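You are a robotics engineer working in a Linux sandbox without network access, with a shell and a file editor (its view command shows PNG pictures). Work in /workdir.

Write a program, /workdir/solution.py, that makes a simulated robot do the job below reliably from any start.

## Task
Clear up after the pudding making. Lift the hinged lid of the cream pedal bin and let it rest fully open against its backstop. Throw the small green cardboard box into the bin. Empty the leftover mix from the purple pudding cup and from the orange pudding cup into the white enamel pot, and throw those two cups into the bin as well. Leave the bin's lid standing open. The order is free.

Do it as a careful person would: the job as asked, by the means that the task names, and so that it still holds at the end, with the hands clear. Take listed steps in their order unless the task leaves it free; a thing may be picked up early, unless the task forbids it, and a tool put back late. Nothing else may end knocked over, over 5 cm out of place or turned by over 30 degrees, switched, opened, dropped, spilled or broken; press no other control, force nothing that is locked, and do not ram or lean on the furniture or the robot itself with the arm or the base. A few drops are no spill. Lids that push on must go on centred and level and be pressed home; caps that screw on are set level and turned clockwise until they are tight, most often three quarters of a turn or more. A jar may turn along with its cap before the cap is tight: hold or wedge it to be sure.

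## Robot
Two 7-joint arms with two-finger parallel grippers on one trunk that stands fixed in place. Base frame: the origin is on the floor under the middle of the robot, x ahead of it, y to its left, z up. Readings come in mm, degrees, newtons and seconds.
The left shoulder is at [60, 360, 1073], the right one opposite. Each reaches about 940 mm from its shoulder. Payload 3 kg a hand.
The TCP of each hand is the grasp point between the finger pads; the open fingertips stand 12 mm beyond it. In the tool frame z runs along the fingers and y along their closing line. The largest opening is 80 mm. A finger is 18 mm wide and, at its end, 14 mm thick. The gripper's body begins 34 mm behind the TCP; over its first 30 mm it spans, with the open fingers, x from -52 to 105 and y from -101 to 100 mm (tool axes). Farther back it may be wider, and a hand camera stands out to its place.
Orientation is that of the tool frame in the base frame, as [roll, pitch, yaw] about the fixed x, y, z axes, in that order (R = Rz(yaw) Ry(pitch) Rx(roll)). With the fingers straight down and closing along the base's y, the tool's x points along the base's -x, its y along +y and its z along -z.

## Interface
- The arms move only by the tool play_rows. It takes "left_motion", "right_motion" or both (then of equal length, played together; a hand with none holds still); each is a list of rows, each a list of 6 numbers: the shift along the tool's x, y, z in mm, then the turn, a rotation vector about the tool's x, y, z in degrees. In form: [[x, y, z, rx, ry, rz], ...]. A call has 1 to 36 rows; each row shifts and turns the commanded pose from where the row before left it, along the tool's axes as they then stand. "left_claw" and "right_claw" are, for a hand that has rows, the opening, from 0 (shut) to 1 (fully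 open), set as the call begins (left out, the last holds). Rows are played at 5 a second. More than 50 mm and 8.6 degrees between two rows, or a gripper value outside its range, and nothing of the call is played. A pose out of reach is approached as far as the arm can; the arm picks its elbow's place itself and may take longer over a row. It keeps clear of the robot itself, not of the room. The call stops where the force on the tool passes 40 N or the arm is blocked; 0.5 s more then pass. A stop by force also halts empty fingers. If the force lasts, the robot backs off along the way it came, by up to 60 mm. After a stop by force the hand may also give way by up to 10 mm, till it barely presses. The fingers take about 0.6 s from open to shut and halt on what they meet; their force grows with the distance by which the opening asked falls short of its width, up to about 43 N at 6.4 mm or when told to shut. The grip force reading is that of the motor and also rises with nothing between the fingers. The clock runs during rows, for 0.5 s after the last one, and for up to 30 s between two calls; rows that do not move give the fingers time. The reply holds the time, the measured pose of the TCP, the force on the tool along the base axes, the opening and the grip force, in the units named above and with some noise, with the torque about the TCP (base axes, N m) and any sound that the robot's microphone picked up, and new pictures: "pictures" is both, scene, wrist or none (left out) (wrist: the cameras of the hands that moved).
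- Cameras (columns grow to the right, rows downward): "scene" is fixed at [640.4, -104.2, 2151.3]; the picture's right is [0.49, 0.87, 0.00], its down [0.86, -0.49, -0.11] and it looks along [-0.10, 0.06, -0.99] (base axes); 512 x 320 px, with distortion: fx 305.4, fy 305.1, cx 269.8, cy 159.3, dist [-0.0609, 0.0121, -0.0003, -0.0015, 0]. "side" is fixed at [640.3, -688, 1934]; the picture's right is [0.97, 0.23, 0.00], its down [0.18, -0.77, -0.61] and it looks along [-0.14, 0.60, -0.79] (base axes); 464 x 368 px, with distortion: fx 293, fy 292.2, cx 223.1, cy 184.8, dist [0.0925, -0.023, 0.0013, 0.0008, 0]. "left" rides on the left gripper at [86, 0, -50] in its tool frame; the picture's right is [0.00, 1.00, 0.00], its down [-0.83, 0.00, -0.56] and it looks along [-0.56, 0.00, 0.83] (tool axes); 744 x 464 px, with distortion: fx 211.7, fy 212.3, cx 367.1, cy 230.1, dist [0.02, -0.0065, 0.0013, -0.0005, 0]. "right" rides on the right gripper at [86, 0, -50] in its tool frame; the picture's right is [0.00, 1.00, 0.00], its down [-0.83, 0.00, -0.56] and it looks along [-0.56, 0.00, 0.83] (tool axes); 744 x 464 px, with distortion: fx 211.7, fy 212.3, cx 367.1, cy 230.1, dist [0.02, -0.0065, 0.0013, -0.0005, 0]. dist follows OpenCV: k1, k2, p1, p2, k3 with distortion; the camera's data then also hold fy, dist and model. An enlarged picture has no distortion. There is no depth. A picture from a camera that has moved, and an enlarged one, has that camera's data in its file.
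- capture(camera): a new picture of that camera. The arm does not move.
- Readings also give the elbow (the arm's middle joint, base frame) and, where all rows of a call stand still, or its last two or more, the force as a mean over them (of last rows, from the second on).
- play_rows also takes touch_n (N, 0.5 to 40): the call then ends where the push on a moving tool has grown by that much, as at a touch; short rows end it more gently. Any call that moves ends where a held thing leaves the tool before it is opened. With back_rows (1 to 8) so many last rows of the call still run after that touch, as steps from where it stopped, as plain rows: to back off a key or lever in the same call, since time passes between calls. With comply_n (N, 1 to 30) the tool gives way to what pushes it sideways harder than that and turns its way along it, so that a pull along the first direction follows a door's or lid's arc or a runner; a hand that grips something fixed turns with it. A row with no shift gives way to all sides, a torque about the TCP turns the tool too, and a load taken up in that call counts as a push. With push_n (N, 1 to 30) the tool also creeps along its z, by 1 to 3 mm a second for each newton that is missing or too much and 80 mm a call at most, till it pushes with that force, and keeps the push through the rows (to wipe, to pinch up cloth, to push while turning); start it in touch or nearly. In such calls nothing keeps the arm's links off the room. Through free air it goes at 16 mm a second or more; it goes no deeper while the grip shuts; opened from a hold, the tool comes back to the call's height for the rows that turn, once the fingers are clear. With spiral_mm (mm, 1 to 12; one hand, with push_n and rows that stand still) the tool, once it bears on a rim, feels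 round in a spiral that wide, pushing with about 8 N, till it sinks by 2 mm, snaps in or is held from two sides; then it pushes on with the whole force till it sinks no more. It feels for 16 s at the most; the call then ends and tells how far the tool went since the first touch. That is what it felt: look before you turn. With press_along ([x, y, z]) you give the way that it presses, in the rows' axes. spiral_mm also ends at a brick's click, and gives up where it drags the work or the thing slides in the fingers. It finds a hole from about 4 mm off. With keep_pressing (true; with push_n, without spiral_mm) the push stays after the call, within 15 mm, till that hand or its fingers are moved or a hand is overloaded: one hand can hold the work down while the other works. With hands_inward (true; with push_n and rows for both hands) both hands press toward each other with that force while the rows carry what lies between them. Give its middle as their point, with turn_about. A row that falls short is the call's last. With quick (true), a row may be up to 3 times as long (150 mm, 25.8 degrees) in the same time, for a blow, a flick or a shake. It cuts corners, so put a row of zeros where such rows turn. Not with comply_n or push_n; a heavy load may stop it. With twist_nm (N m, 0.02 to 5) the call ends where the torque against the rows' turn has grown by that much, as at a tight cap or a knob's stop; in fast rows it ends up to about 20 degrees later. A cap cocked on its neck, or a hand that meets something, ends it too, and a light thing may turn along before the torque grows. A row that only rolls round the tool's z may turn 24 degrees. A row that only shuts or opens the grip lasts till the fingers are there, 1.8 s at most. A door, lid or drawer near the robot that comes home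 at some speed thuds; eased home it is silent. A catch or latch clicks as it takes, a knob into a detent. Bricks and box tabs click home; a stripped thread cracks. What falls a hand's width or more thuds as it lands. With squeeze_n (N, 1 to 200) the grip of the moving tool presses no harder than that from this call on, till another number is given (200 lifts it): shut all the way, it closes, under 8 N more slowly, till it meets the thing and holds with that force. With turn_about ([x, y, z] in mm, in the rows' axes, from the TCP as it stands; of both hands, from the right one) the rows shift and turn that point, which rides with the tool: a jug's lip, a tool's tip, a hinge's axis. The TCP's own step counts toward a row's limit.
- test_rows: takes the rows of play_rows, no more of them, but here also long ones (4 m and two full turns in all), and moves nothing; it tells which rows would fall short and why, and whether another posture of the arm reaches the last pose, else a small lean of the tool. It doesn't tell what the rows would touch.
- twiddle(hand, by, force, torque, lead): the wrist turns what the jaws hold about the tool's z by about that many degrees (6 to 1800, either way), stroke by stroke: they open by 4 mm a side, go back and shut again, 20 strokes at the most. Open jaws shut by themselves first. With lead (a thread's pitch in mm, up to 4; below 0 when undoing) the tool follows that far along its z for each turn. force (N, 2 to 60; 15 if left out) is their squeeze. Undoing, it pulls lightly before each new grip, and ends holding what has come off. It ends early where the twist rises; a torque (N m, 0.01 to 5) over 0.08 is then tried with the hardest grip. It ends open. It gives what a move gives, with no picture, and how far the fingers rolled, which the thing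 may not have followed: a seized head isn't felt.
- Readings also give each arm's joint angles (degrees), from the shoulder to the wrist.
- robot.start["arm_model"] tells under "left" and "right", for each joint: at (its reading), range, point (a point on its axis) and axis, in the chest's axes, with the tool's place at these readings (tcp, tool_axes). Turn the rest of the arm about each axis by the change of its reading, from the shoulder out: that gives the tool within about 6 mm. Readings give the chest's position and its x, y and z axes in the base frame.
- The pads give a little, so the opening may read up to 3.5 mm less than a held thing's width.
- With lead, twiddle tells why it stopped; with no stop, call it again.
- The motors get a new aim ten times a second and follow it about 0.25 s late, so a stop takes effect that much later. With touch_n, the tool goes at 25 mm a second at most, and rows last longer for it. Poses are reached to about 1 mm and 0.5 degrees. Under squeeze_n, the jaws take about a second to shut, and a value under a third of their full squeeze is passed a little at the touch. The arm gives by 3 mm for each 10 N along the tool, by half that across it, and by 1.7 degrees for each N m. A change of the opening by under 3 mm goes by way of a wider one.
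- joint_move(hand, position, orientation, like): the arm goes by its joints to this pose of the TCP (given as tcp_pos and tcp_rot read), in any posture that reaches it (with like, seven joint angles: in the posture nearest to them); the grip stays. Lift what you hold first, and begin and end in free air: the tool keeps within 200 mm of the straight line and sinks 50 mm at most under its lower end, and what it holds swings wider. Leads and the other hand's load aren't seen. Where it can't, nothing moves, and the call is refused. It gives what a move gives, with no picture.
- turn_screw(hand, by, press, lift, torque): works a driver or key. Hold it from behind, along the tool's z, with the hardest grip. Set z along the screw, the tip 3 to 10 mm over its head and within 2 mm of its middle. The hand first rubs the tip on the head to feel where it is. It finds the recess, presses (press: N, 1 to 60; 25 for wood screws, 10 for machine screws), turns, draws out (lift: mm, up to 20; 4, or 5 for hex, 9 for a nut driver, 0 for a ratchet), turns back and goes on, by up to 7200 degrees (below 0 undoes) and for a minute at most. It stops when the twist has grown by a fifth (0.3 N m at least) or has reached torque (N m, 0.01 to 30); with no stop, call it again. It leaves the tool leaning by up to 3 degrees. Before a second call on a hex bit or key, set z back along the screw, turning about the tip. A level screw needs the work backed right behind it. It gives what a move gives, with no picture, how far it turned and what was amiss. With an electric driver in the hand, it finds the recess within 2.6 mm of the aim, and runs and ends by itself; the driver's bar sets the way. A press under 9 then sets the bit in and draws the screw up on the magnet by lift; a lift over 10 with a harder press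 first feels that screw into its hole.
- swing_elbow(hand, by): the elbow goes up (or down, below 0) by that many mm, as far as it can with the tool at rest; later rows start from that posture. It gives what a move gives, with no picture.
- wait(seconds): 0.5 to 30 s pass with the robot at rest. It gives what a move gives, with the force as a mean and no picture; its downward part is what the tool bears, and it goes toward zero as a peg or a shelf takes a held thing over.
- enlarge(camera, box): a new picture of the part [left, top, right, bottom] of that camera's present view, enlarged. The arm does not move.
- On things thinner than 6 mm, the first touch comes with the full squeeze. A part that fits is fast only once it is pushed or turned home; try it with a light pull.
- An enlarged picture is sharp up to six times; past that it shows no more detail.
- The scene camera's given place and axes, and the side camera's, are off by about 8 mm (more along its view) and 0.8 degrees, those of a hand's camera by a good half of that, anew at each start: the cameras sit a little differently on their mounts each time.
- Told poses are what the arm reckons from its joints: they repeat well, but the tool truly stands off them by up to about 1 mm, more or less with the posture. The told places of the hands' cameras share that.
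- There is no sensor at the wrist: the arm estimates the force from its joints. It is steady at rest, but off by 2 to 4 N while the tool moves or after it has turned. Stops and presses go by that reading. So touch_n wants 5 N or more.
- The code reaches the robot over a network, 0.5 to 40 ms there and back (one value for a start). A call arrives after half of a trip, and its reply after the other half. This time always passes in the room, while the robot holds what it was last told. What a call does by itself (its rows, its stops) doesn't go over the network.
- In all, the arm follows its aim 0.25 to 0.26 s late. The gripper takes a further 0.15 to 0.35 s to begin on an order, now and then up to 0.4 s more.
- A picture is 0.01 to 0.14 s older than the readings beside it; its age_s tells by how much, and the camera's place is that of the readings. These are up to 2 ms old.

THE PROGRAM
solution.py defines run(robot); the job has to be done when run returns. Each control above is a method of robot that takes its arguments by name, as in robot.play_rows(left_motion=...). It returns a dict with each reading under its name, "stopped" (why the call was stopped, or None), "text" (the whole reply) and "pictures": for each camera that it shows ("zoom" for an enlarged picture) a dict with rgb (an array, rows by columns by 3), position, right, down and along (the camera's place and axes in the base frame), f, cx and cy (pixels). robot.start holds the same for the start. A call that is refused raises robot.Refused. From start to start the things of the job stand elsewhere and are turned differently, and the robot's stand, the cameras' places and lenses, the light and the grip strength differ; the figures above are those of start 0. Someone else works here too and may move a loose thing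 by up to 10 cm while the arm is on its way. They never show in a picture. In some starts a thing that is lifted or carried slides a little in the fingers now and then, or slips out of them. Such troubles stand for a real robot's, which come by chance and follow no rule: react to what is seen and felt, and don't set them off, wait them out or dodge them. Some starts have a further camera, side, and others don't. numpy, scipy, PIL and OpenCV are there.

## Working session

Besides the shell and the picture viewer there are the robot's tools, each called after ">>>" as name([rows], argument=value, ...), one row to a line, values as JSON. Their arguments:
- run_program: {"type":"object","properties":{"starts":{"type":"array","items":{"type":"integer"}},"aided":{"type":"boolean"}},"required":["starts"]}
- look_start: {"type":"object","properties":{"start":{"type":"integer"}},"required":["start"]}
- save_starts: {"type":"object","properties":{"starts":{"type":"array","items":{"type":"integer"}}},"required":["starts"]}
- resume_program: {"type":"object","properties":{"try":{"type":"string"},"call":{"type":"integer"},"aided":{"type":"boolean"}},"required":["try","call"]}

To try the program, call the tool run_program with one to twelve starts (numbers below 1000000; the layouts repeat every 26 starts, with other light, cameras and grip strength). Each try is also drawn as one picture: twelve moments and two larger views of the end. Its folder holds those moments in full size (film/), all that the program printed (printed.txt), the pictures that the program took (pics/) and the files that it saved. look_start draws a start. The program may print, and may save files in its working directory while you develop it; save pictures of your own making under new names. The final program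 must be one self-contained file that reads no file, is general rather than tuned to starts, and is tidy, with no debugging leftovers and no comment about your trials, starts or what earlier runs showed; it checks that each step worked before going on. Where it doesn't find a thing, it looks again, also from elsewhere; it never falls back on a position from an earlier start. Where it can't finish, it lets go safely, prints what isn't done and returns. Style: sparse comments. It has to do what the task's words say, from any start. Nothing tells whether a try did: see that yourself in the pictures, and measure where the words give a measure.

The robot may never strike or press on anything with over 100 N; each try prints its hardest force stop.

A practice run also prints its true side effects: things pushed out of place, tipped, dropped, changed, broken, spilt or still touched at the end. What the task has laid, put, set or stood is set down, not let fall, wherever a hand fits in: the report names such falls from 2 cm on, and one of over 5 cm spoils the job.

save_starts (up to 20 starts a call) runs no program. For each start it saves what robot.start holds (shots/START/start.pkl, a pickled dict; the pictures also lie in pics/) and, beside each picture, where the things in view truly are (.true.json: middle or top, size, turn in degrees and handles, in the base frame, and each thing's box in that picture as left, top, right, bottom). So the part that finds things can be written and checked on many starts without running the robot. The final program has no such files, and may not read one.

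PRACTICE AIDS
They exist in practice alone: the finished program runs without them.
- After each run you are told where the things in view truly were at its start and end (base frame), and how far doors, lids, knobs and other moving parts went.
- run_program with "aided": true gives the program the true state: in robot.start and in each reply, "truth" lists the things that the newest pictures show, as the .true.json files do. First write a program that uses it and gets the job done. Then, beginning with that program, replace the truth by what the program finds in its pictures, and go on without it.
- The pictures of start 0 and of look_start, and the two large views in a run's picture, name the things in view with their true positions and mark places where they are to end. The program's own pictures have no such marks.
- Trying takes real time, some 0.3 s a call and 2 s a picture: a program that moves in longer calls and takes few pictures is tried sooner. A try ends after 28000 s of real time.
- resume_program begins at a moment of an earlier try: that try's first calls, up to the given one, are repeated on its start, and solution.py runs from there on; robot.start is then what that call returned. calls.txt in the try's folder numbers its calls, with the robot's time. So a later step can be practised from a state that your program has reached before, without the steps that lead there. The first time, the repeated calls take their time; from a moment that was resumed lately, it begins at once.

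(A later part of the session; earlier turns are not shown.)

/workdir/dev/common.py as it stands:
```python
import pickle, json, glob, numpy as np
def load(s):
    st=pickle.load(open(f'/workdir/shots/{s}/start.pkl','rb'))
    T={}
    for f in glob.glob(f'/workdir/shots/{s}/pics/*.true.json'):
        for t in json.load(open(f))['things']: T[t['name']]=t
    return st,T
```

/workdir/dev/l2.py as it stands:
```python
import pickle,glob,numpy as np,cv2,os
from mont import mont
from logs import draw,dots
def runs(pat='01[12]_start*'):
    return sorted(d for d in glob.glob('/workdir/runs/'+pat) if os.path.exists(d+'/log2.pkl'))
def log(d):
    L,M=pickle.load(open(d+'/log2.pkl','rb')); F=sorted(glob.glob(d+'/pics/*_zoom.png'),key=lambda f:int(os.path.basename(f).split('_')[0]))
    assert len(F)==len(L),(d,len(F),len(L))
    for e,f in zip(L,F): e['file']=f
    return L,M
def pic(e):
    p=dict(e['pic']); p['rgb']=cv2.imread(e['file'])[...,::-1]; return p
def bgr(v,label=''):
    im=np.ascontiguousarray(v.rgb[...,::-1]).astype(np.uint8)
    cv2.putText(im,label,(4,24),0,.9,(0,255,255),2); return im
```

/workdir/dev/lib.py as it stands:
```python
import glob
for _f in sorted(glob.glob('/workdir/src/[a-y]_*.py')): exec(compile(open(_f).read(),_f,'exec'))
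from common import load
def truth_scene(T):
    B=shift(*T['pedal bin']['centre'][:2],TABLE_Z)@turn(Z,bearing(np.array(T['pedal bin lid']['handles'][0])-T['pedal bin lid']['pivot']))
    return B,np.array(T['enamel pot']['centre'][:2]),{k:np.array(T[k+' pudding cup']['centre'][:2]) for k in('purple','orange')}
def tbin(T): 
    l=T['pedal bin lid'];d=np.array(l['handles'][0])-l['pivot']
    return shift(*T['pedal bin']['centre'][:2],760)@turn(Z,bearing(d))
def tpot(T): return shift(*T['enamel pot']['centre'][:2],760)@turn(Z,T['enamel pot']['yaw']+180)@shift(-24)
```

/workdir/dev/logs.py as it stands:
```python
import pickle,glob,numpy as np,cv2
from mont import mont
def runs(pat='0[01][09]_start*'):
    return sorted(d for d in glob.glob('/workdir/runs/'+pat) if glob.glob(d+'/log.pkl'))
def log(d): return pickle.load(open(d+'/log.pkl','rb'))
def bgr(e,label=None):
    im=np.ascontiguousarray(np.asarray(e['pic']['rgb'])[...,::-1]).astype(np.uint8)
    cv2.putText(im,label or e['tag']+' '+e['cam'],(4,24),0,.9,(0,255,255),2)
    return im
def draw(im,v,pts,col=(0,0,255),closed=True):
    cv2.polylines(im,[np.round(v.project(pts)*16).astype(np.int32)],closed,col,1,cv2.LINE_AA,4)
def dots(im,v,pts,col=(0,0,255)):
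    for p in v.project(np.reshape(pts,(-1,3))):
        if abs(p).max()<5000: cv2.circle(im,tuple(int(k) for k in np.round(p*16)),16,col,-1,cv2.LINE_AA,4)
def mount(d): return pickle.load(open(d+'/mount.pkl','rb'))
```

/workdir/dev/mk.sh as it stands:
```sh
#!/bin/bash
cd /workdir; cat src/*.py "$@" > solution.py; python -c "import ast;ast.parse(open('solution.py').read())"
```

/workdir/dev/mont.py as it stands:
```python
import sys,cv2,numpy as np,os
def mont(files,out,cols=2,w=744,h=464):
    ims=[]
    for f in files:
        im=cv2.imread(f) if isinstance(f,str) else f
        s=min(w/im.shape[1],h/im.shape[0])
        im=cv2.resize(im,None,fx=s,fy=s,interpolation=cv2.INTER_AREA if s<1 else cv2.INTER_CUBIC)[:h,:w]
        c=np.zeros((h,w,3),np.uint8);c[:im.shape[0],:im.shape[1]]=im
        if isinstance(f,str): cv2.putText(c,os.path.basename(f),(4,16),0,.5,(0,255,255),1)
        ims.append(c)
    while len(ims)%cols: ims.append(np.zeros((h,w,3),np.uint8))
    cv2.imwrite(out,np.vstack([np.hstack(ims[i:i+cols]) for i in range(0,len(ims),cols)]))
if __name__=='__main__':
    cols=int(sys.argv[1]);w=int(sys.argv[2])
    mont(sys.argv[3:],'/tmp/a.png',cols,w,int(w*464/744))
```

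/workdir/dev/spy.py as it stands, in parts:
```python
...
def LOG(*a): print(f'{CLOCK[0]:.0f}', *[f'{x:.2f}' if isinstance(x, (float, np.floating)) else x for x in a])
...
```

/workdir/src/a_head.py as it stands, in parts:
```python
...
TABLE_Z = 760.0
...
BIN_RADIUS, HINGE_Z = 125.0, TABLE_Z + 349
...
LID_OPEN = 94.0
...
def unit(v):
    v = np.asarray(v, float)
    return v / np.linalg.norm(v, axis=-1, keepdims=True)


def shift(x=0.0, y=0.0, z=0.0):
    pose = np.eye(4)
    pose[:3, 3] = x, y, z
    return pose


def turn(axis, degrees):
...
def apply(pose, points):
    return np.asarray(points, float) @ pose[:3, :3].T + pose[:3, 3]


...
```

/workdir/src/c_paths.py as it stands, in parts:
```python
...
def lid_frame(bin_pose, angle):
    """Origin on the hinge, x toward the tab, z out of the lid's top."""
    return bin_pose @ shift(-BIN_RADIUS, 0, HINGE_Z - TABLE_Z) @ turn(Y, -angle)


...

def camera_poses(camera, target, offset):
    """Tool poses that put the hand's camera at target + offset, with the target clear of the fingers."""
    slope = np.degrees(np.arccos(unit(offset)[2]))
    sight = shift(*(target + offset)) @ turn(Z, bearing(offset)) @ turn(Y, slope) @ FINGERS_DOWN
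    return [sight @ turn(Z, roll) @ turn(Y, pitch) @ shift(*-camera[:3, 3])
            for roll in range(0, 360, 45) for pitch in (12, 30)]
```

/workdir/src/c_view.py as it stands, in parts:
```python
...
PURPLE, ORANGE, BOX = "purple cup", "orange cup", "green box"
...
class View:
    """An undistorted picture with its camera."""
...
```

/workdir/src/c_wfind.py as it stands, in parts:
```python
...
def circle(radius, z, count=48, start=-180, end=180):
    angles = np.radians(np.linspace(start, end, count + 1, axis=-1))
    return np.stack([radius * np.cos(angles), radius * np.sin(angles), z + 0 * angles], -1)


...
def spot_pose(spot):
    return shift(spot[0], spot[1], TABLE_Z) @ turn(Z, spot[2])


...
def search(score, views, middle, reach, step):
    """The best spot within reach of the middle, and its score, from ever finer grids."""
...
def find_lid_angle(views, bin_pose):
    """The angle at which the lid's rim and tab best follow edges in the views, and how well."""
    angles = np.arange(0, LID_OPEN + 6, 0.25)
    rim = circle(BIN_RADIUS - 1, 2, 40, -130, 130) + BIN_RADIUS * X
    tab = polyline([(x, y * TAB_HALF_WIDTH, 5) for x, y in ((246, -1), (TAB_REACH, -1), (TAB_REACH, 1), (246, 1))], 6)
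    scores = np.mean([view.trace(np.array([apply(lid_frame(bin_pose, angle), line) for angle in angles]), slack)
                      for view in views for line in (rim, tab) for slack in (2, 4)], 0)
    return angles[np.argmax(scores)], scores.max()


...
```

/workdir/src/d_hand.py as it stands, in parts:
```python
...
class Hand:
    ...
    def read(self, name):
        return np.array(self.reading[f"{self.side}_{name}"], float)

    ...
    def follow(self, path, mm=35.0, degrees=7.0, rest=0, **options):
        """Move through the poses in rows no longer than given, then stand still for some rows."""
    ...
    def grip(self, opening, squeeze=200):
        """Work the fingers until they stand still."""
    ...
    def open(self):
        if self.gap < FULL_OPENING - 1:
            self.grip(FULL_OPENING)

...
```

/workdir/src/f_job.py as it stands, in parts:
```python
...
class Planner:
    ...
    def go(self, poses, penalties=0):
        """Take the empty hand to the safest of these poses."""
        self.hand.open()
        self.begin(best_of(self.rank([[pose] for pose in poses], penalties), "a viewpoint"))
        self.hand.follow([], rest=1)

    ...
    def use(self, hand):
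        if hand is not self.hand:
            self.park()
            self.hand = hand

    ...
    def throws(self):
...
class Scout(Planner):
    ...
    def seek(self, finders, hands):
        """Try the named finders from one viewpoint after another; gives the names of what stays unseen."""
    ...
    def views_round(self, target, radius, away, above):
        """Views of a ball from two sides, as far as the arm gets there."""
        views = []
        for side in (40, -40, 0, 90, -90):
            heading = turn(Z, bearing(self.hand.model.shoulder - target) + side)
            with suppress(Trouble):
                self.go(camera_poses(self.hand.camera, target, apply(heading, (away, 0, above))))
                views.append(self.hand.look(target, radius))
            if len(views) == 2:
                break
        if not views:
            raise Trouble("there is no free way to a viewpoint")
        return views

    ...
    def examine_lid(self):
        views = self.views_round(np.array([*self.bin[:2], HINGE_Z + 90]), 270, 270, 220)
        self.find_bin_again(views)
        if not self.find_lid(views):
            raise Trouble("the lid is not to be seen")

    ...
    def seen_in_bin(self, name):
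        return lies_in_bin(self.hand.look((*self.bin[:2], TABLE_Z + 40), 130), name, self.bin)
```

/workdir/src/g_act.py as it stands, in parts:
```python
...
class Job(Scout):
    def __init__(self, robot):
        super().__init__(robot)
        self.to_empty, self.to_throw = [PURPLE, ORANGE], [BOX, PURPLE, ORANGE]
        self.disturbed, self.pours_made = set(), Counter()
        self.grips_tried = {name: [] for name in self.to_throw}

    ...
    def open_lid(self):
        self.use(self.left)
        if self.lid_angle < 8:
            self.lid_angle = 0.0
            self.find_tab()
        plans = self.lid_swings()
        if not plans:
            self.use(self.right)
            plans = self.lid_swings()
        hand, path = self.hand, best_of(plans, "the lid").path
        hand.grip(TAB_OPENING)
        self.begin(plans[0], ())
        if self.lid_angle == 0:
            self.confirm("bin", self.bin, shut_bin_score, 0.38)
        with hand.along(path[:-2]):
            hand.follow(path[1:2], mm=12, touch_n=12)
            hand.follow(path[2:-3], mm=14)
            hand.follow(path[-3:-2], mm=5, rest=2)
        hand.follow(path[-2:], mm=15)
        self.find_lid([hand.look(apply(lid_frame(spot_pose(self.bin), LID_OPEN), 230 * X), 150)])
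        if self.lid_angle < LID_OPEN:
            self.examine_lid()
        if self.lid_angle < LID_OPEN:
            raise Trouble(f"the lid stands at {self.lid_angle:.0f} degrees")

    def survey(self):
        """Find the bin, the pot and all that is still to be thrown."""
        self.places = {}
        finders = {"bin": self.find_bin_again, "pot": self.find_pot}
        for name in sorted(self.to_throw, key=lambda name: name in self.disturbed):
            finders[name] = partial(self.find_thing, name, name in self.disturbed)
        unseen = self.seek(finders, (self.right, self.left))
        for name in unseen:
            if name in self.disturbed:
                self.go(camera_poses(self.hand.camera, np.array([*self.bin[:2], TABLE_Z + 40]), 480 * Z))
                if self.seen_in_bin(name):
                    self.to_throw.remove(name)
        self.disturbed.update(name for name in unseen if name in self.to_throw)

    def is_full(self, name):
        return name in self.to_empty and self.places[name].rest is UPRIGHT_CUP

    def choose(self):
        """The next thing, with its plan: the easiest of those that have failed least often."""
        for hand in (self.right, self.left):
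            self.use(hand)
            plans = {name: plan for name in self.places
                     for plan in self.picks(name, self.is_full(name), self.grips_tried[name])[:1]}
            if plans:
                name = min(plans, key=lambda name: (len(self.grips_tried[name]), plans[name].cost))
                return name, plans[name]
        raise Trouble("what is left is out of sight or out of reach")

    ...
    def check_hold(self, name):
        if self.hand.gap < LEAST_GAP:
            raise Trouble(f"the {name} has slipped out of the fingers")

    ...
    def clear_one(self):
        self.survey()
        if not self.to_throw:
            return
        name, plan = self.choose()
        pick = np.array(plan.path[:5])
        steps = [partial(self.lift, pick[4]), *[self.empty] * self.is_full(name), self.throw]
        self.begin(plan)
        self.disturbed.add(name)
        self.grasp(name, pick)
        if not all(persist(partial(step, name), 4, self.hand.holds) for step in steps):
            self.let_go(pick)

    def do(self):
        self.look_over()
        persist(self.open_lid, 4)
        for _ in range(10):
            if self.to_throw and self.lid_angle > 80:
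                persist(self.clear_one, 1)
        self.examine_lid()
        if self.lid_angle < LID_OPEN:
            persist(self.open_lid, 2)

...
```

```bash
cd /workdir/dev; cat > t4.py <<'E'
from lib import *
from l2 import *
import re,sys
ims=[]
for d in runs(sys.argv[1]):
    L,M=log(d); P=open(d+'/printed.txt').read()
    B=np.array(re.search(r'find_tab shut_bin_score 16 \[(.*?)\]',P)[1].split(),float)
    for e in [e for e in L if 'examine_lid' in e['tag']][:2]:
        v=View(pic(e),M[e['cam']]); a,s=find_lid_angle([v],spot_pose(B)); im=bgr(v,f'{d[-6:]} {a} {s:.2f}')
        draw(im,v,apply(lid_frame(spot_pose(B),94),circle(BIN_RADIUS - 1, 2, 40, -130, 130) + BIN_RADIUS * X))
        ims.append(im)
mont(ims,'/tmp/a.png',4,480,300)
E
python t4.py '014*'
```

```text
(no output)
```

View /tmp/a.png

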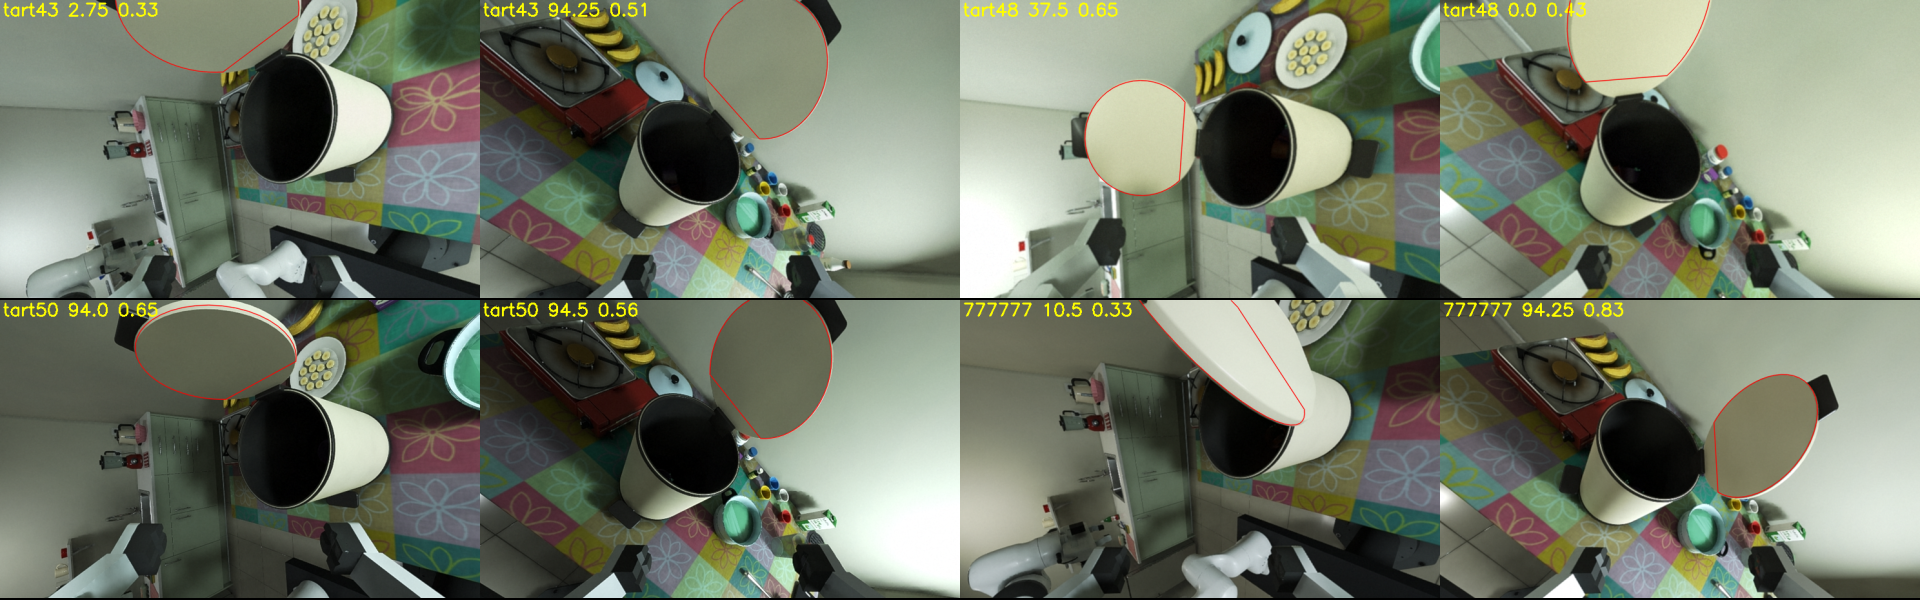

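```bash
cd /workdir; cat > dev/ed.py <<'E'
def sub(f,a,b):
    f='/workdir/'+f; s=open(f).read(); assert s.count(a)==1,(f,a,s.count(a)); open(f,'w').write(s.replace(a,b))
def cut(f,a,b,new):
    f='/workdir/'+f; s=open(f).read(); i=s.index(a); j=s.index(b,i) if b else len(s); open(f,'w').write(s[:i]+new+s[j:])
E
cd dev; python - <<'E'
from ed import *
sub('src/c_paths.py','def camera_poses(camera, target, offset):','def camera_poses(camera, target, offset, pitches=(12, 30)):')
sub('src/c_paths.py','for pitch in (12, 30)]','for pitch in pitches]')
f='src/f_job.py'
sub(f,'apply(heading, (away, 0, above))))','apply(heading, (away, 0, above)), (0, 12)))')
sub(f,'''        views = self.views_round(np.array([*self.bin[:2], HINGE_Z + 90]), 270, 270, 220)
''','''        self.use(self.left)
        views = self.views_round(apply(lid_frame(spot_pose(self.bin), 60), BIN_RADIUS * X), 270, 300, 240)
''')
sub('src/c_wfind.py','''    return angles[np.argmax(scores)], scores.max()''','''    best = np.argmax(scores + 0.05 * (np.abs(angles - LID_OPEN) <= 1))
    return angles[best], scores[best]''')
E
cat > faults.py <<'E'


# dev only: injected faults, chosen by the layout
def inject(owner, name, hook):
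    old = getattr(owner, name); count = Counter()
    def spied(*a, **k):
        key = next((x for x in a if isinstance(x, str)), ''); count[key] += 1
        hook(count[key], *a)
        return old(*a, **k)
    setattr(owner, name, spied)
RNG = np.random.default_rng()
def nudge(lo=50, hi=100):
    a = RNG.uniform(0, 6.28); return RNG.uniform(lo, hi) * np.array([np.cos(a), np.sin(a), 0])
def drop(j, why):
    LOG('FAULT drop', why, j.hand.aim[:3, 3]); j.hand.grip(80); j.hand.follow([shift(z=40) @ j.hand.aim]); j.hand.grip(0, 20)
def f_drop_carry(n, j, name):
    if n == 1:
        path = j.throws()[0].path; k = RNG.integers(0, 4) if name == BOX else 0
        if name != BOX:
            xy = np.array(j.grips_tried[name][0][:2, 3]) * 0.5 + (250, -120)
            j.hand.follow([shift(*xy - j.hand.aim[:2, 3], RNG.uniform(0, 60)) @ j.hand.aim])
            with suppress(Trouble): j.hand.follow([j.hand.aim @ turn(Y, -RNG.uniform(40, 95))])
        elif k: j.hand.follow(path[1:k + 1])
        drop(j, name)
E
cat > f1.py <<'E'
inject(Job, 'throw', f_drop_carry)
E
./mk.sh dev/spy.py dev/faults.py dev/f1.py
```

```text
(no output)
```

>>> run_program(starts=[0,1,2,3,4,5], aided=true)

```text
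start 0: the program ran to its end; ended at 1169 s after 814 calls; force stops 0; side effects: none; picture: runs/015_start0/film.png
truly, at the start (base frame, mm): pedal bin lid middle [625.0, 166.0, 1123.0], turned to -0.0 degrees (shut 0.0, open 94.0); empty agar box middle [634.0, -64.0, 797.0], turned -65.0 degrees; pedal bin middle [626.0, 167.0, 932.0], turned -56.0 degrees; purple pudding cup middle [494.0, -436.0, 783.0], turned 91.0 degrees; enamel pot middle [806.0, -232.0, 806.0], turned -94.0 degrees; orange pudding cup middle [469.0, -226.0, 783.0], turned 19.0 degrees
truly, at the end (base frame, mm): pedal bin lid middle [750.0, 249.0, 1234.0], turned to 94.0 degrees (shut 0.0, open 94.0); empty agar box middle [609.0, 160.0, 822.0], turned 117.0 degrees; pedal bin middle [626.0, 168.0, 932.0], turned -57.0 degrees; purple pudding cup middle [660.0, 193.0, 816.0], turned -29.0 degrees; enamel pot middle [806.0, -232.0, 806.0], turned -94.0 degrees; orange pudding cup middle [100.0, -447.0, 31.0], turned -5.0 degrees
truly, parts that move: pedal bin lid turns from 0 (shut) to 94 (open) degrees: -0 at the start, -0 to 94 on the way, 94 at the end; pedal turns from 0 (shut) to 6 (open) degrees: -0 at the start, -0 to -0 on the way, -0 at the end; agar box flap turns from 0 (shut) to 150 (open) degrees: -0 at the start, -0 to 33 on the way, 32.7 at the end; agar box flap turns from 0 (shut) to 150 (open) degrees: -0 at the start, -0 to -0 on the way, -0 at the end; agar box flap turns from 0 (shut) to 150 (open) degrees: -0 at the start, -0 to -0 on the way, -0 at the end; agar box flap turns from 0 (shut) to 150 (open) degrees: -0 at the start, -0 to -0 on the way, -0 at the end; agar box flap turns from 0 (shut) to 150 (open) degrees: -0 at the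 start, -0 to -0 on the way, -0 at the end; agar box flap turns from 0 (shut) to 150 (open) degrees: 32.8 at the start, 32.8 to 32.8 on the way, 32.8 at the end

start 1: the program ran to its end; ended at 1486 s after 1021 calls; force stops 0; side effects: none; picture: runs/015_start1/film.png
truly, at the start (base frame, mm): pedal bin lid middle [610.0, 212.0, 1123.0], turned to -0.0 degrees (shut 0.0, open 94.0); empty agar box middle [560.0, -186.0, 797.0], turned -143.0 degrees; pedal bin middle [611.0, 212.0, 932.0], turned -114.0 degrees; purple pudding cup middle [460.0, -351.0, 783.0], turned 155.0 degrees; enamel pot middle [756.0, -161.0, 806.0], turned -178.0 degrees; orange pudding cup middle [489.0, -52.0, 783.0], turned 48.0 degrees
truly, at the end (base frame, mm): pedal bin lid middle [746.0, 151.0, 1234.0], turned to 94.0 degrees (shut 0.0, open 94.0); empty agar box middle [606.0, 138.0, 812.0], turned 39.0 degrees; pedal bin middle [611.0, 211.0, 932.0], turned -114.0 degrees; purple pudding cup middle [562.0, 231.0, 807.0], turned 107.0 degrees; enamel pot middle [756.0, -161.0, 806.0], turned -178.0 degrees; orange pudding cup middle [538.0, -114.0, 23.0], turned 53.0 degrees
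truly, parts that move: pedal bin lid turns from 0 (shut) to 94 (open) degrees: -0 at the start, -0 to 94 on the way, 94 at the end; pedal turns from 0 (shut) to 6 (open) degrees: -0 at the start, -0 to -0 on the way, -0 at the end; agar box flap turns from 0 (shut) to 150 (open) degrees: -0 at the start, -0 to 30.9 on the way, 30.3 at the end; gas knob turns from 0 (shut) to 170 (open) degrees: 0 at the start, 0 to 0 on the way, 0 at the end; cartridge cover turns from 0 (shut) to 120 (open) degrees: -0 at the start, -0 to -0 on the way, -0 at the end; cartridge lock slides from 0 (shut) to 10 (open) mm: 0 at the start, 0 to 0 on the way, 0 at the end; agar box flap turns from 0 (shut) to 150 (open) degrees: 30.9 at the start, 30.9 to 30.9 on the way, 30.9 at the end; agar box flap turns from 0 (shut) to 150 (open) degrees: -0 at the start, -0 to -0 on the way, -0 at the end

start 2: the program ran to its end; ended at 506 s after 282 calls; force stops 0; side effects: none; picture: runs/015_start2/film.png
truly, at the start (base frame, mm): pedal bin lid middle [653.0, 252.0, 1123.0], turned to -0.0 degrees (shut 0.0, open 94.0); empty agar box middle [616.0, 26.0, 797.0], turned 138.0 degrees; pedal bin middle [654.0, 252.0, 932.0], turned -82.0 degrees; purple pudding cup middle [510.0, -185.0, 783.0], turned 49.0 degrees; enamel pot middle [841.0, -101.0, 806.0], turned 173.0 degrees; orange pudding cup middle [404.0, 102.0, 783.0], turned -22.0 degrees
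truly, at the end (base frame, mm): pedal bin lid middle [801.0, 273.0, 1234.0], turned to 94.0 degrees (shut 0.0, open 94.0); empty agar box middle [712.0, 285.0, 799.0], turned -26.0 degrees; pedal bin middle [654.0, 252.0, 932.0], turned -82.0 degrees; purple pudding cup middle [616.0, 233.0, 816.0], turned -8.0 degrees; enamel pot middle [841.0, -101.0, 806.0], turned 173.0 degrees; orange pudding cup middle [616.0, 192.0, 818.0], turned 91.0 degrees
truly, parts that move: pedal bin lid turns from 0 (shut) to 94 (open) degrees: -0 at the start, -0 to 94 on the way, 94 at the end; pedal turns from 0 (shut) to 6 (open) degrees: -0 at the start, -0 to -0 on the way, -0 at the end; agar box flap turns from 0 (shut) to 150 (open) degrees: -0 at the start, -0 to 29.8 on the way, 5.4 at the end; gas knob turns from 0 (shut) to 170 (open) degrees: 0 at the start, 0 to 0 on the way, 0 at the end; agar box flap turns from 0 (shut) to 150 (open) degrees: -0 at the start, -0 to -0 on the way, -0 at the end; agar box flap turns from 0 (shut) to 150 (open) degrees: -0 at the start, -0 to -0 on the way, -0 at the end; cartridge cover turns from 0 (shut) to 120 (open) degrees: -0 at the start, -0 to -0 on the way, -0 at the end; agar box flap turns from 0 (shut) to 150 (open) degrees: 29.8 at the start, 29.8 to 29.8 on the way, 29.8 at the end

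start 3: the program ran to its end; ended at 993 s after 688 calls; force stops 0; side effects: none; picture: runs/015_start3/film.png
truly, at the start (base frame, mm): pedal bin lid middle [629.0, 229.0, 1123.0], turned to -0.0 degrees (shut 0.0, open 94.0); empty agar box middle [597.0, -185.0, 797.0], turned -153.0 degrees; pedal bin middle [630.0, 229.0, 932.0], turned -83.0 degrees; purple pudding cup middle [409.0, -250.0, 783.0], turned -11.0 degrees; enamel pot middle [822.0, -177.0, 806.0], turned -92.0 degrees; orange pudding cup middle [496.0, -42.0, 783.0], turned -54.0 degrees
truly, at the end (base frame, mm): pedal bin lid middle [778.0, 246.0, 1234.0], turned to 94.0 degrees (shut 0.0, open 94.0); empty agar box middle [561.0, 199.0, 821.0], turned -23.0 degrees; pedal bin middle [630.0, 231.0, 932.0], turned -84.0 degrees; purple pudding cup middle [667.0, 232.0, 807.0], turned 158.0 degrees; enamel pot middle [822.0, -177.0, 806.0], turned -92.0 degrees; orange pudding cup middle [72.0, -183.0, 69.0], turned -109.0 degrees
truly, parts that move: pedal bin lid turns from 0 (shut) to 94 (open) degrees: -0 at the start, -0 to 94 on the way, 94 at the end; pedal turns from 0 (shut) to 6 (open) degrees: -0 at the start, -0 to -0 on the way, -0 at the end; agar box flap turns from 0 (shut) to 150 (open) degrees: -0 at the start, -0 to 33.5 on the way, 33.5 at the end; gas knob turns from 0 (shut) to 170 (open) degrees: 0 at the start, 0 to 0 on the way, 0 at the end; cartridge cover turns from 0 (shut) to 120 (open) degrees: -0 at the start, -0 to -0 on the way, -0 at the end; cartridge lock slides from 0 (shut) to 10 (open) mm: 0 at the start, 0 to 0 on the way, 0 at the end; agar box flap turns from 0 (shut) to 150 (open) degrees: 33.1 at the start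, 33.1 to 33.1 on the way, 33.1 at the end; agar box flap turns from 0 (shut) to 150 (open) degrees: -0 at the start, -0 to -0 on the way, -0 at the end

start 4: the program ran to its end; ended at 794 s after 530 calls; force stops 0; side effects: none; picture: runs/015_start4/film.png
truly, at the start (base frame, mm): pedal bin lid middle [679.0, 100.0, 1123.0], turned to -0.0 degrees (shut 0.0, open 94.0); empty agar box middle [669.0, -106.0, 797.0], turned -157.0 degrees; pedal bin middle [680.0, 100.0, 932.0], turned -90.0 degrees; purple pudding cup middle [426.0, -344.0, 783.0], turned 153.0 degrees; enamel pot middle [863.0, -263.0, 806.0], turned 101.0 degrees; orange pudding cup middle [479.0, 29.0, 783.0], turned -55.0 degrees
truly, at the end (base frame, mm): pedal bin lid middle [828.0, 100.0, 1234.0], turned to 94.0 degrees (shut 0.0, open 94.0); empty agar box middle [669.0, 142.0, 812.0], turned -21.0 degrees; pedal bin middle [681.0, 102.0, 932.0], turned -91.0 degrees; purple pudding cup middle [-192.0, -663.0, 23.0], turned 48.0 degrees; enamel pot middle [863.0, -263.0, 806.0], turned 101.0 degrees; orange pudding cup middle [726.0, 162.0, 807.0], turned -88.0 degrees
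truly, parts that move: pedal bin lid turns from 0 (shut) to 94 (open) degrees: -0 at the start, -0 to 94 on the way, 94 at the end; pedal turns from 0 (shut) to 6 (open) degrees: -0 at the start, -0 to -0 on the way, -0 at the end; agar box flap turns from 0 (shut) to 150 (open) degrees: -0 at the start, -0 to -0 on the way, 0 at the end; gas knob turns from 0 (shut) to 170 (open) degrees: 0 at the start, 0 to 0 on the way, 0 at the end; agar box flap turns from 0 (shut) to 150 (open) degrees: -0 at the start, -0 to -0 on the way, -0 at the end; agar box flap turns from 0 (shut) to 150 (open) degrees: -0 at the start, -0 to -0 on the way, -0 at the end; agar box flap turns from 0 (shut) to 150 (open) degrees: -0 at the start, -0 to -0 on the way, -0 at the end; agar box flap turns from 0 (shut) to 150 (open) degrees: -0 at the start, -0 to -0 on the way, -0 at the end

start 5: the program ran to its end; ended at 493 s after 285 calls; force stops 0; side effects: none; picture: runs/015_start5/film.png
truly, at the start (base frame, mm): pedal bin lid middle [682.0, 76.0, 1123.0], turned to -0.0 degrees (shut 0.0, open 94.0); empty agar box middle [613.0, -259.0, 797.0], turned 98.0 degrees; pedal bin middle [683.0, 76.0, 932.0], turned -90.0 degrees; purple pudding cup middle [536.0, -443.0, 783.0], turned 59.0 degrees; enamel pot middle [894.0, -258.0, 806.0], turned -95.0 degrees; orange pudding cup middle [448.0, -247.0, 783.0], turned 80.0 degrees
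truly, at the end (base frame, mm): pedal bin lid middle [831.0, 75.0, 1234.0], turned to 94.0 degrees (shut 0.0, open 94.0); empty agar box middle [642.0, 137.0, 799.0], turned -147.0 degrees; pedal bin middle [683.0, 76.0, 932.0], turned -91.0 degrees; purple pudding cup middle [691.0, 61.0, 807.0], turned -90.0 degrees; enamel pot middle [894.0, -258.0, 806.0], turned -95.0 degrees; orange pudding cup middle [609.0, 47.0, 816.0], turned 145.0 degrees
truly, parts that move: pedal bin lid turns from 0 (shut) to 94 (open) degrees: -0 at the start, -0 to 94 on the way, 94 at the end; pedal turns from 0 (shut) to 6 (open) degrees: -0 at the start, -0 to -0 on the way, -0 at the end; agar box flap turns from 0 (shut) to 150 (open) degrees: -0 at the start, -0 to 22.5 on the way, 22.5 at the end; agar box flap turns from 0 (shut) to 150 (open) degrees: -0 at the start, -0 to -0 on the way, -0 at the end; agar box flap turns from 0 (shut) to 150 (open) degrees: -0 at the start, -0 to -0 on the way, -0 at the end
```

```bash
cd /workdir; for d in runs/015_*; do echo == $d; grep . $d/printed.txt | grep -E "Trouble|Trace|done|MB|lid [0-9]|FAULT|24 2 rest|gap|inbin" | sed 's/ place//; s/find_thing 24 2//; s/what is left is out of sight or out of reach/NONE/; s/has slipped out of the fingers/slip/' | tr -s ' '| head -32 | tr '\n' ';' | cut -c1-1500; echo;  grep . $d/printed.txt | tail -3| tr '\n' ';'; echo; done
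```

```text
== runs/015_start0
51 lid 94.00 0.57;81 gap 28.80;83 FAULT drop green box [632.5 -60.5 949. ];Trouble: the green box slip;113 gap 0.00;116 gap 0.00;134 green box rest 2 [629.5 -68. -63. ] 0.68;152 gap 65.80;192 FAULT drop purple cup [ 499. -336.8 950.7];Trouble: the purple cup slip;223 gap 0.00;225 gap 0.00;244 green box rest 2 [629.5 -68. 117. ] 0.68;252 purple cup rest 0 [ 441.5 -325.5 0. ] 0.90;266 gap 65.30;307 FAULT drop orange cup [ 486.4 -231.3 971. ];Trouble: the orange cup slip;339 gap 0.00;341 gap 0.00;361 green box rest 2 [630. -67.5 117. ] 0.66;369 purple cup rest 0 [ 442. -326. 0.] 0.91;380 orange cup rest 1 [ 998. -362. -117.] 0.25;388 orange cup rest 1 [616.5 -1. -70.5] 0.27;412 orange cup rest 1 [617. -2. 285.] 0.25;457 orange cup rest 1 [599. 520. 237.] 0.29;468 orange cup rest 1 [648.5 427.5 0. ] 0.27;475 inbin False;491 gap 63.50;521 green box rest 2 [630. -67.5 -63. ] 0.66;542 orange cup rest 1 [615. -0.5 -75. ] 0.26;553 orange cup rest 2 [ 618.5 -202.5 103.5] 0.25;566 orange cup rest 1 [614.5 -3. -67.5] 0.30;

1166 lid 93.75 0.41;Not done: throw the orange cup into the bin;MB 212 ;
== runs/015_start1
53 lid 94.25 0.45;82 gap 28.90;85 FAULT drop green box [ 529.3 -138.6 980.3];Trouble: the green box slip;118 gap 0.80;120 gap 0.80;134 green box rest 2 [ 553. -144. 64.5] 0.69;150 gap 65.50;185 FAULT drop orange cup [ 492.6 -144.3 944.9];Trouble: the orange cup slip;218 gap 0.00;220 gap 0.00;237 green box rest 2 [ 559.5 -144. -114. ] 0.74;245 orange cup rest 1 [ 375. -259. -81.] 0.83;259 gap 65.10;299 FAULT drop purple cup [ 482.2 -295.5 935.8];Trouble: the purple cup slip;335 gap 0.00;338 gap 0.00;355 green box rest 2 [ 559.5 -144. -114. ] 0.74;361 purple cup rest 0 [ 453.5 -280. 0. ] 0.91;370 orange cup rest 1 [656.5 -33.5 27. ] 0.29;382 orange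 cup rest 1 [ 999. -376. -243.] 0.29;397 orange cup rest 1 [653. -34.5 25.5] 0.30;408 orange cup rest 2 [ 342. -393.5 70.5] 0.26;418 orange cup rest 1 [653. -30.5 24. ] 0.29;442 orange cup rest 1 [ 669.5 -19. -181.5] 0.28;475 orange cup rest 1 [907. 366. -78.] 0.31;489 orange cup rest 1 [647. -17.5 19.5] 0.27;506 inbin False;523 gap 64.00;548 green box rest 2 [ 559.5 -144. 66. ] 0.74;

1482 lid 94.00 0.63;Not done: throw the orange cup into the bin;MB 218 ;
== runs/015_start2
54 lid 93.50 0.42;83 gap 28.60;86 FAULT drop green box [612.8 -2.6 980.3];Trouble: the green box slip;118 gap 0.00;120 gap 0.00;135 green box rest 2 [564.5 10.5 -42. ] 0.65;152 gap 64.70;190 FAULT drop orange cup [450. -67.5 941. ];Trouble: the orange cup slip;221 gap 0.00;224 gap 0.00;242 green box rest 2 [564.5 11. -42. ] 0.65;249 orange cup rest 0 [419. -98.5 0. ] 0.92;264 gap 65.10;305 FAULT drop purple cup [ 507.4 -211.2 954.2];Trouble: the purple cup slip;338 gap 0.00;340 gap 0.00;358 green box rest 2 [564.5 11. -42. ] 0.65;365 purple cup rest 0 [ 497. -171.5 0. ] 0.89;372 orange cup rest 0 [419. -98.5 0. ] 0.93;385 gap 64.90;413 green box rest 2 [565. 11. -42.] 0.67;420 orange cup rest 0 [419.5 -99. 0. ] 0.93;434 gap 64.20;462 green box rest 2 [564.5 10.5 -42. ] 0.65;476 gap 53.90;502 lid 94.00 0.52;All done.;MB 207 ;

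502 lid 94.00 0.52;All done.;MB 207 ;
== runs/015_start3
55 lid 93.75 0.52;82 gap 28.00;84 FAULT drop green box [ 599. -184. 949.];Trouble: the green box slip;121 gap 0.00;124 gap 0.00;137 green box rest 2 [ 594. -180. 207.] 0.66;154 gap 65.20;191 FAULT drop orange cup [ 497. -139.3 941.8];Trouble: the orange cup slip;223 gap 0.00;225 gap 0.00;243 green box rest 2 [ 593.5 -180. 27. ] 0.67;302 inbin False;320 gap 64.00;362 FAULT drop purple cup [ 456.7 -244. 963.1];Trouble: the purple cup slip;394 gap 0.00;397 gap 0.00;414 green box rest 2 [ 593.5 -180. 207. ] 0.67;422 purple cup rest 2 [ 567. -310.5 0. ] 0.88;468 orange cup rest 1 [617. 447. -37.5] 0.26;487 inbin False;503 gap 62.20;531 green box rest 2 [ 593.5 -180. -153. ] 0.66;605 inbin False;622 gap 52.40;689 orange cup rest 1 [ 599.5 520.5 -121.5] 0.27;712 inbin False;Trouble: NONE;747 orange cup rest 1 [ 597. 521. -117.] 0.28;753 orange cup rest 1 [616.5 447. -37.5] 0.26;

990 lid 94.25 0.53;Not done: throw the orange cup into the bin;MB 212 ;
== runs/015_start4
52 lid 94.50 0.55;78 gap 54.60;81 FAULT drop green box [ 668.5 -103.5 949. ];Trouble: the green box slip;112 gap 0.00;114 gap 0.00;132 green box rest 0 [ 671. -104.5 -154.5] 0.67;148 gap 63.60;187 FAULT drop purple cup [ 464.7 -289.6 964.2];Trouble: the purple cup slip;217 gap 0.00;219 gap 0.00;238 green box rest 0 [ 671. -104.5 -154.5] 0.66;257 purple cup rest 1 [1067. -35.5 22.5] 0.26;280 inbin False;301 gap 64.00;341 FAULT drop orange cup [ 488.8 -106.7 937.8];Trouble: the orange cup slip;372 gap 0.00;374 gap 0.00;392 green box rest 0 [ 671. -104.5 205.5] 0.66;400 orange cup rest 2 [ 522. -145.5 0. ] 0.87;417 purple cup rest 1 [1066.5 -37.5 24. ] 0.26;439 inbin False;455 gap 61.00;486 green box rest 0 [ 671. -104.5 205.5] 0.67;505 purple cup rest 1 [1067.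 -35.5 22.5] 0.26;525 inbin False;540 gap 54.50;575 purple cup rest 1 [1067. -37.5 22.5] 0.28;596 inbin False;Trouble: NONE;

788 lid 94.25 0.38;Not done: throw the purple cup into the bin;MB 208 ;
== runs/015_start5
52 lid 93.50 0.65;78 gap 54.00;80 FAULT drop green box [ 617. -260.5 949. ];Trouble: the green box slip;109 gap 0.00;111 gap 0.00;125 green box rest 0 [ 617. -261. 97.5] 0.70;143 gap 65.80;182 FAULT drop purple cup [ 519. -340. 960.9];Trouble: the purple cup slip;211 gap 0.00;213 gap 0.00;231 green box rest 0 [ 617. -261. 97.5] 0.71;238 purple cup rest 0 [ 488.5 -338. 0. ] 0.87;252 gap 63.80;292 FAULT drop orange cup [ 474. -241.5 943.7];Trouble: the orange cup slip;322 gap 0.00;324 gap 0.00;342 green box rest 0 [ 618. -261. 96.] 0.58;348 purple cup rest 0 [ 488.5 -338. 0. ] 0.90;355 orange cup rest 2 [ 564. -221.5 0. ] 0.83;369 gap 65.80;393 green box rest 0 [ 618. -261.5 96. ] 0.63;400 orange cup rest 2 [ 564. -222. 0.] 0.83;414 gap 62.70;443 green box rest 0 [ 618.5 -262. 96. ] 0.74;459 gap 29.10;488 lid 93.50 0.57;All done.;MB 208 ;

488 lid 93.50 0.57;All done.;MB 208 ;
```

```bash
cd /workdir/dev; python - <<'E'
from ed import *
f='src/g_act.py'
sub(f,'''        self.disturbed, self.pours_made = set(), Counter()
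''','''        self.approaches, self.pours_made, self.vain_searches = Counter(), Counter(), Counter()
''')
cut(f,'    def survey(self):','    def is_full','''    def wanted(self):
        return [name for name in self.to_throw if self.vain_searches[name] < 2 and self.approaches[name] < 6]

    def disturbed(self, name):
        return self.approaches[name] + self.vain_searches[name] > 0

    def survey(self):
        """Find the bin, the pot and what is still to be thrown. A missing thing may have fallen into the bin."""
        self.places = {}
        finders = {"bin": self.find_bin_again, "pot": self.find_pot}
        for name in sorted(self.wanted(), key=self.disturbed):
            finders[name] = partial(self.find_thing, name, self.disturbed(name))
        for name in self.seek(finders, (self.right, self.left)):
            self.vain_searches[name] += 1
            if self.approaches[name]:
                self.go(camera_poses(self.hand.camera, np.array([*self.bin[:2], TABLE_Z + 40]), 480 * Z))
                if self.seen_in_bin(name):
                    self.to_throw.remove(name)

''')
sub(f,'''"""The next thing, with its plan: the easiest of those that have failed least often."""''','''"""The next thing, with its plan: one that is begun, unless it keeps failing, else the easiest."""''')
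sub(f,'''(len(self.grips_tried[name]), plans[name].cost))''','''(self.approaches[name] // 3, not self.disturbed(name), plans[name].cost))''')
sub(f,'''        if not self.to_throw:
            return
        name, plan''','''        if not self.wanted():
            return
        name, plan''')
sub(f,'self.disturbed.add(name)','self.approaches[name] += 1')
sub(f,'''        for _ in range(10):
            if self.to_throw and''','''        for _ in range(12):
            if self.wanted() and''')
E
cat > f2.py <<'E'
def f_things(n, j):
    for name, p in j.places.items():
        if not j.approaches[name]:
            d = nudge(15, 100); p.spot += d; p.middle += d; LOG('FAULT', name, d)
def f_pot(n, j, name):
    if n == 1: d = nudge(60, 100); j.pot += d; LOG('FAULT pot', d)
def f_mouth(n, j, name):
    if n == 1: d = RNG.uniform(30, 100) * unit(spot_pose(j.bin)[:3, 0] + (-1, -0.5, 0)); j.bin += d; LOG('FAULT mouth', d)
def f_bin(n, j):
    if n == 1: d = RNG.uniform(30, 100) * unit(spot_pose(j.bin)[:3, 0] + nudge(0.9, 1)); j.bin += d; j.bin[2] += RNG.uniform(-25, 25); LOG('FAULT bin', d, j.bin)
inject(Job, 'choose', f_things); inject(Job, 'empty', f_pot); inject(Job, 'throw', f_mouth); inject(Job, 'lid_swings', f_bin)
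E
./mk.sh dev/spy.py dev/faults.py dev/f2.py
cat > sh.sh <<'E'
#!/bin/bash
cd /workdir; for d in runs/$1_*; do echo == $d; grep . $d/printed.txt | grep -E "Trouble|Trace|Error|done|lid [0-9]|FAULT|$2" | sed 's/ place//; s/find_thing 24 2//; s/what is left is out of sight or out of reach/NONE/; s/has slipped out of the fingers/slip/; s/is not where it was/NOTHERE/; s/Trouble: the/T:/; s/ cup//; s/green //' | tr -s ' '| head -${3:-40} | tr '\n' ';' | cut -c1-1500; echo; done
E
chmod +x sh.sh
```

```text
(no output)
```

>>> run_program(starts=[6,7,8,9], aided=true)

```text
start 6: the program ran to its end; ended at 493 s after 268 calls; force stops 0; side effects: none; picture: runs/016_start6/film.png
truly, at the start (base frame, mm): pedal bin lid middle [633.0, 165.0, 1123.0], turned to -0.0 degrees (shut 0.0, open 94.0); empty agar box middle [579.0, -116.0, 797.0], turned -55.0 degrees; pedal bin middle [634.0, 165.0, 932.0], turned -78.0 degrees; purple pudding cup middle [450.0, -321.0, 783.0], turned 123.0 degrees; enamel pot middle [790.0, -161.0, 806.0], turned -141.0 degrees; orange pudding cup middle [394.0, -150.0, 783.0], turned -33.0 degrees
truly, at the end (base frame, mm): pedal bin lid middle [780.0, 194.0, 1234.0], turned to 94.0 degrees (shut 0.0, open 94.0); empty agar box middle [644.0, 126.0, 799.0], turned 28.0 degrees; pedal bin middle [635.0, 167.0, 932.0], turned -79.0 degrees; purple pudding cup middle [597.0, 168.0, 832.0], turned -83.0 degrees; enamel pot middle [790.0, -161.0, 806.0], turned -141.0 degrees; orange pudding cup middle [602.0, 237.0, 807.0], turned 96.0 degrees
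truly, parts that move: pedal bin lid turns from 0 (shut) to 94 (open) degrees: -0 at the start, -0 to 94 on the way, 94 at the end; pedal turns from 0 (shut) to 6 (open) degrees: -0 at the start, -0 to -0 on the way, -0 at the end; agar box flap turns from 0 (shut) to 150 (open) degrees: -0 at the start, -0 to 53.9 on the way, 53.9 at the end; gas knob turns from 0 (shut) to 170 (open) degrees: 0 at the start, 0 to 0 on the way, 0 at the end; agar box flap turns from 0 (shut) to 150 (open) degrees: -0 at the start, -0 to -0 on the way, -0 at the end; agar box flap turns from 0 (shut) to 150 (open) degrees: -0 at the start, -0 to -0 on the way, -0 at the end; cartridge cover turns from 0 (shut) to 120 (open) degrees: -0 at the start, -0 to -0 on the way, -0 at the end; cartridge lock slides from 0 (shut) to 10 (open) mm: 0 at the start, 0 to 0 on the way, 0 at the end

start 7: the program ran to its end; ended at 428 s after 224 calls; force stops 0; side effects: none; picture: runs/016_start7/film.png
truly, at the start (base frame, mm): pedal bin lid middle [537.0, 180.0, 1123.0], turned to -0.0 degrees (shut 0.0, open 94.0); empty agar box middle [503.0, -68.0, 797.0], turned -49.0 degrees; pedal bin middle [537.0, 179.0, 932.0], turned -160.0 degrees; purple pudding cup middle [331.0, -303.0, 783.0], turned -155.0 degrees; enamel pot middle [675.0, -154.0, 806.0], turned 84.0 degrees; orange pudding cup middle [343.0, -163.0, 783.0], turned 121.0 degrees
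truly, at the end (base frame, mm): pedal bin lid middle [589.0, 39.0, 1234.0], turned to 94.0 degrees (shut 0.0, open 94.0); empty agar box middle [516.0, 104.0, 799.0], turned 163.0 degrees; pedal bin middle [534.0, 177.0, 932.0], turned -158.0 degrees; purple pudding cup middle [465.0, 206.0, 807.0], turned -133.0 degrees; enamel pot middle [675.0, -154.0, 806.0], turned 84.0 degrees; orange pudding cup middle [585.0, 154.0, 815.0], turned -157.0 degrees
truly, parts that move: pedal bin lid turns from 0 (shut) to 94 (open) degrees: -0 at the start, -0 to 94 on the way, 94 at the end; pedal turns from 0 (shut) to 6 (open) degrees: -0 at the start, -0 to -0 on the way, -0 at the end; gas knob turns from 0 (shut) to 170 (open) degrees: 0 at the start, 0 to 0 on the way, 0 at the end; agar box flap turns from 0 (shut) to 150 (open) degrees: -0 at the start, -0 to 35.8 on the way, 35.8 at the end; cartridge cover turns from 0 (shut) to 120 (open) degrees: -0 at the start, -0 to -0 on the way, -0 at the end; cartridge lock slides from 0 (shut) to 10 (open) mm: 0 at the start, 0 to 0 on the way, 0 at the end; agar box flap turns from 0 (shut) to 150 (open) degrees: -0 at the start, -0 to -0 on the way, -0 at the end; agar box flap turns from 0 (shut) to 150 (open) degrees: -0 at the start, -0 to -0 on the way, -0 at the end

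start 8: the program ran to its end; ended at 416 s after 211 calls; force stops 0; side effects: none; picture: runs/016_start8/film.png
truly, at the start (base frame, mm): pedal bin lid middle [634.0, 195.0, 1123.0], turned to -0.0 degrees (shut 0.0, open 94.0); empty agar box middle [648.0, -165.0, 797.0], turned 74.0 degrees; pedal bin middle [635.0, 194.0, 932.0], turned -145.0 degrees; purple pudding cup middle [552.0, -384.0, 783.0], turned 99.0 degrees; enamel pot middle [853.0, -196.0, 806.0], turned 163.0 degrees; orange pudding cup middle [436.0, -291.0, 783.0], turned 121.0 degrees
truly, at the end (base frame, mm): pedal bin lid middle [719.0, 72.0, 1234.0], turned to 94.0 degrees (shut 0.0, open 94.0); empty agar box middle [666.0, 214.0, 802.0], turned 112.0 degrees; pedal bin middle [635.0, 194.0, 932.0], turned -145.0 degrees; purple pudding cup middle [594.0, 162.0, 815.0], turned -91.0 degrees; enamel pot middle [853.0, -196.0, 806.0], turned 163.0 degrees; orange pudding cup middle [647.0, 120.0, 815.0], turned -25.0 degrees
truly, parts that move: pedal bin lid turns from 0 (shut) to 94 (open) degrees: -0 at the start, -0 to 94 on the way, 94 at the end; pedal turns from 0 (shut) to 6 (open) degrees: -0 at the start, -0 to -0 on the way, -0 at the end; agar box flap turns from 0 (shut) to 150 (open) degrees: -0 at the start, -0 to 0.1 on the way, 0 at the end; gas knob turns from 0 (shut) to 170 (open) degrees: 0 at the start, 0 to 0 on the way, 0 at the end; cartridge cover turns from 0 (shut) to 120 (open) degrees: -0 at the start, -0 to -0 on the way, -0 at the end; cartridge lock slides from 0 (shut) to 10 (open) mm: 0 at the start, 0 to 0 on the way, 0 at the end; agar box flap turns from 0 (shut) to 150 (open) degrees: -0 at the start, -0 to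 -0 on the way, -0 at the end; agar box flap turns from 0 (shut) to 150 (open) degrees: -0 at the start, -0 to -0 on the way, -0 at the end

start 9: the program ran to its end; ended at 431 s after 224 calls; force stops 0; side effects: none; picture: runs/016_start9/film.png
truly, at the start (base frame, mm): pedal bin lid middle [586.0, 221.0, 1123.0], turned to -0.0 degrees (shut 0.0, open 94.0); empty agar box middle [595.0, -46.0, 797.0], turned -89.0 degrees; pedal bin middle [587.0, 221.0, 932.0], turned -91.0 degrees; purple pudding cup middle [448.0, -209.0, 783.0], turned -84.0 degrees; enamel pot middle [805.0, -140.0, 806.0], turned -85.0 degrees; orange pudding cup middle [425.0, -5.0, 783.0], turned 163.0 degrees
truly, at the end (base frame, mm): pedal bin lid middle [735.0, 219.0, 1234.0], turned to 94.0 degrees (shut 0.0, open 94.0); empty agar box middle [657.0, 209.0, 802.0], turned 77.0 degrees; pedal bin middle [587.0, 222.0, 932.0], turned -91.0 degrees; purple pudding cup middle [555.0, 292.0, 807.0], turned 99.0 degrees; enamel pot middle [805.0, -140.0, 806.0], turned -85.0 degrees; orange pudding cup middle [525.0, 218.0, 807.0], turned -104.0 degrees
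truly, parts that move: pedal bin lid turns from 0 (shut) to 94 (open) degrees: -0 at the start, -0 to 94 on the way, 94 at the end; pedal turns from 0 (shut) to 6 (open) degrees: -0 at the start, -0 to -0 on the way, -0 at the end; agar box flap turns from 0 (shut) to 150 (open) degrees: -0 at the start, -0 to 24.1 on the way, 1.7 at the end; gas knob turns from 0 (shut) to 170 (open) degrees: 0 at the start, 0 to 0 on the way, 0 at the end; agar box flap turns from 0 (shut) to 150 (open) degrees: -0 at the start, -0 to -0 on the way, -0 at the end; agar box flap turns from 0 (shut) to 150 (open) degrees: -0 at the start, -0 to -0 on the way, -0 at the end; agar box flap turns from 0 (shut) to 150 (open) degrees: -0 at the start, -0 to -0 on the way, -0 at the end; agar box flap turns from 0 (shut) to 150 (open) degrees: 24.1 at the start, 24.1 to 24.1 on the way, 24.1 at the end
```

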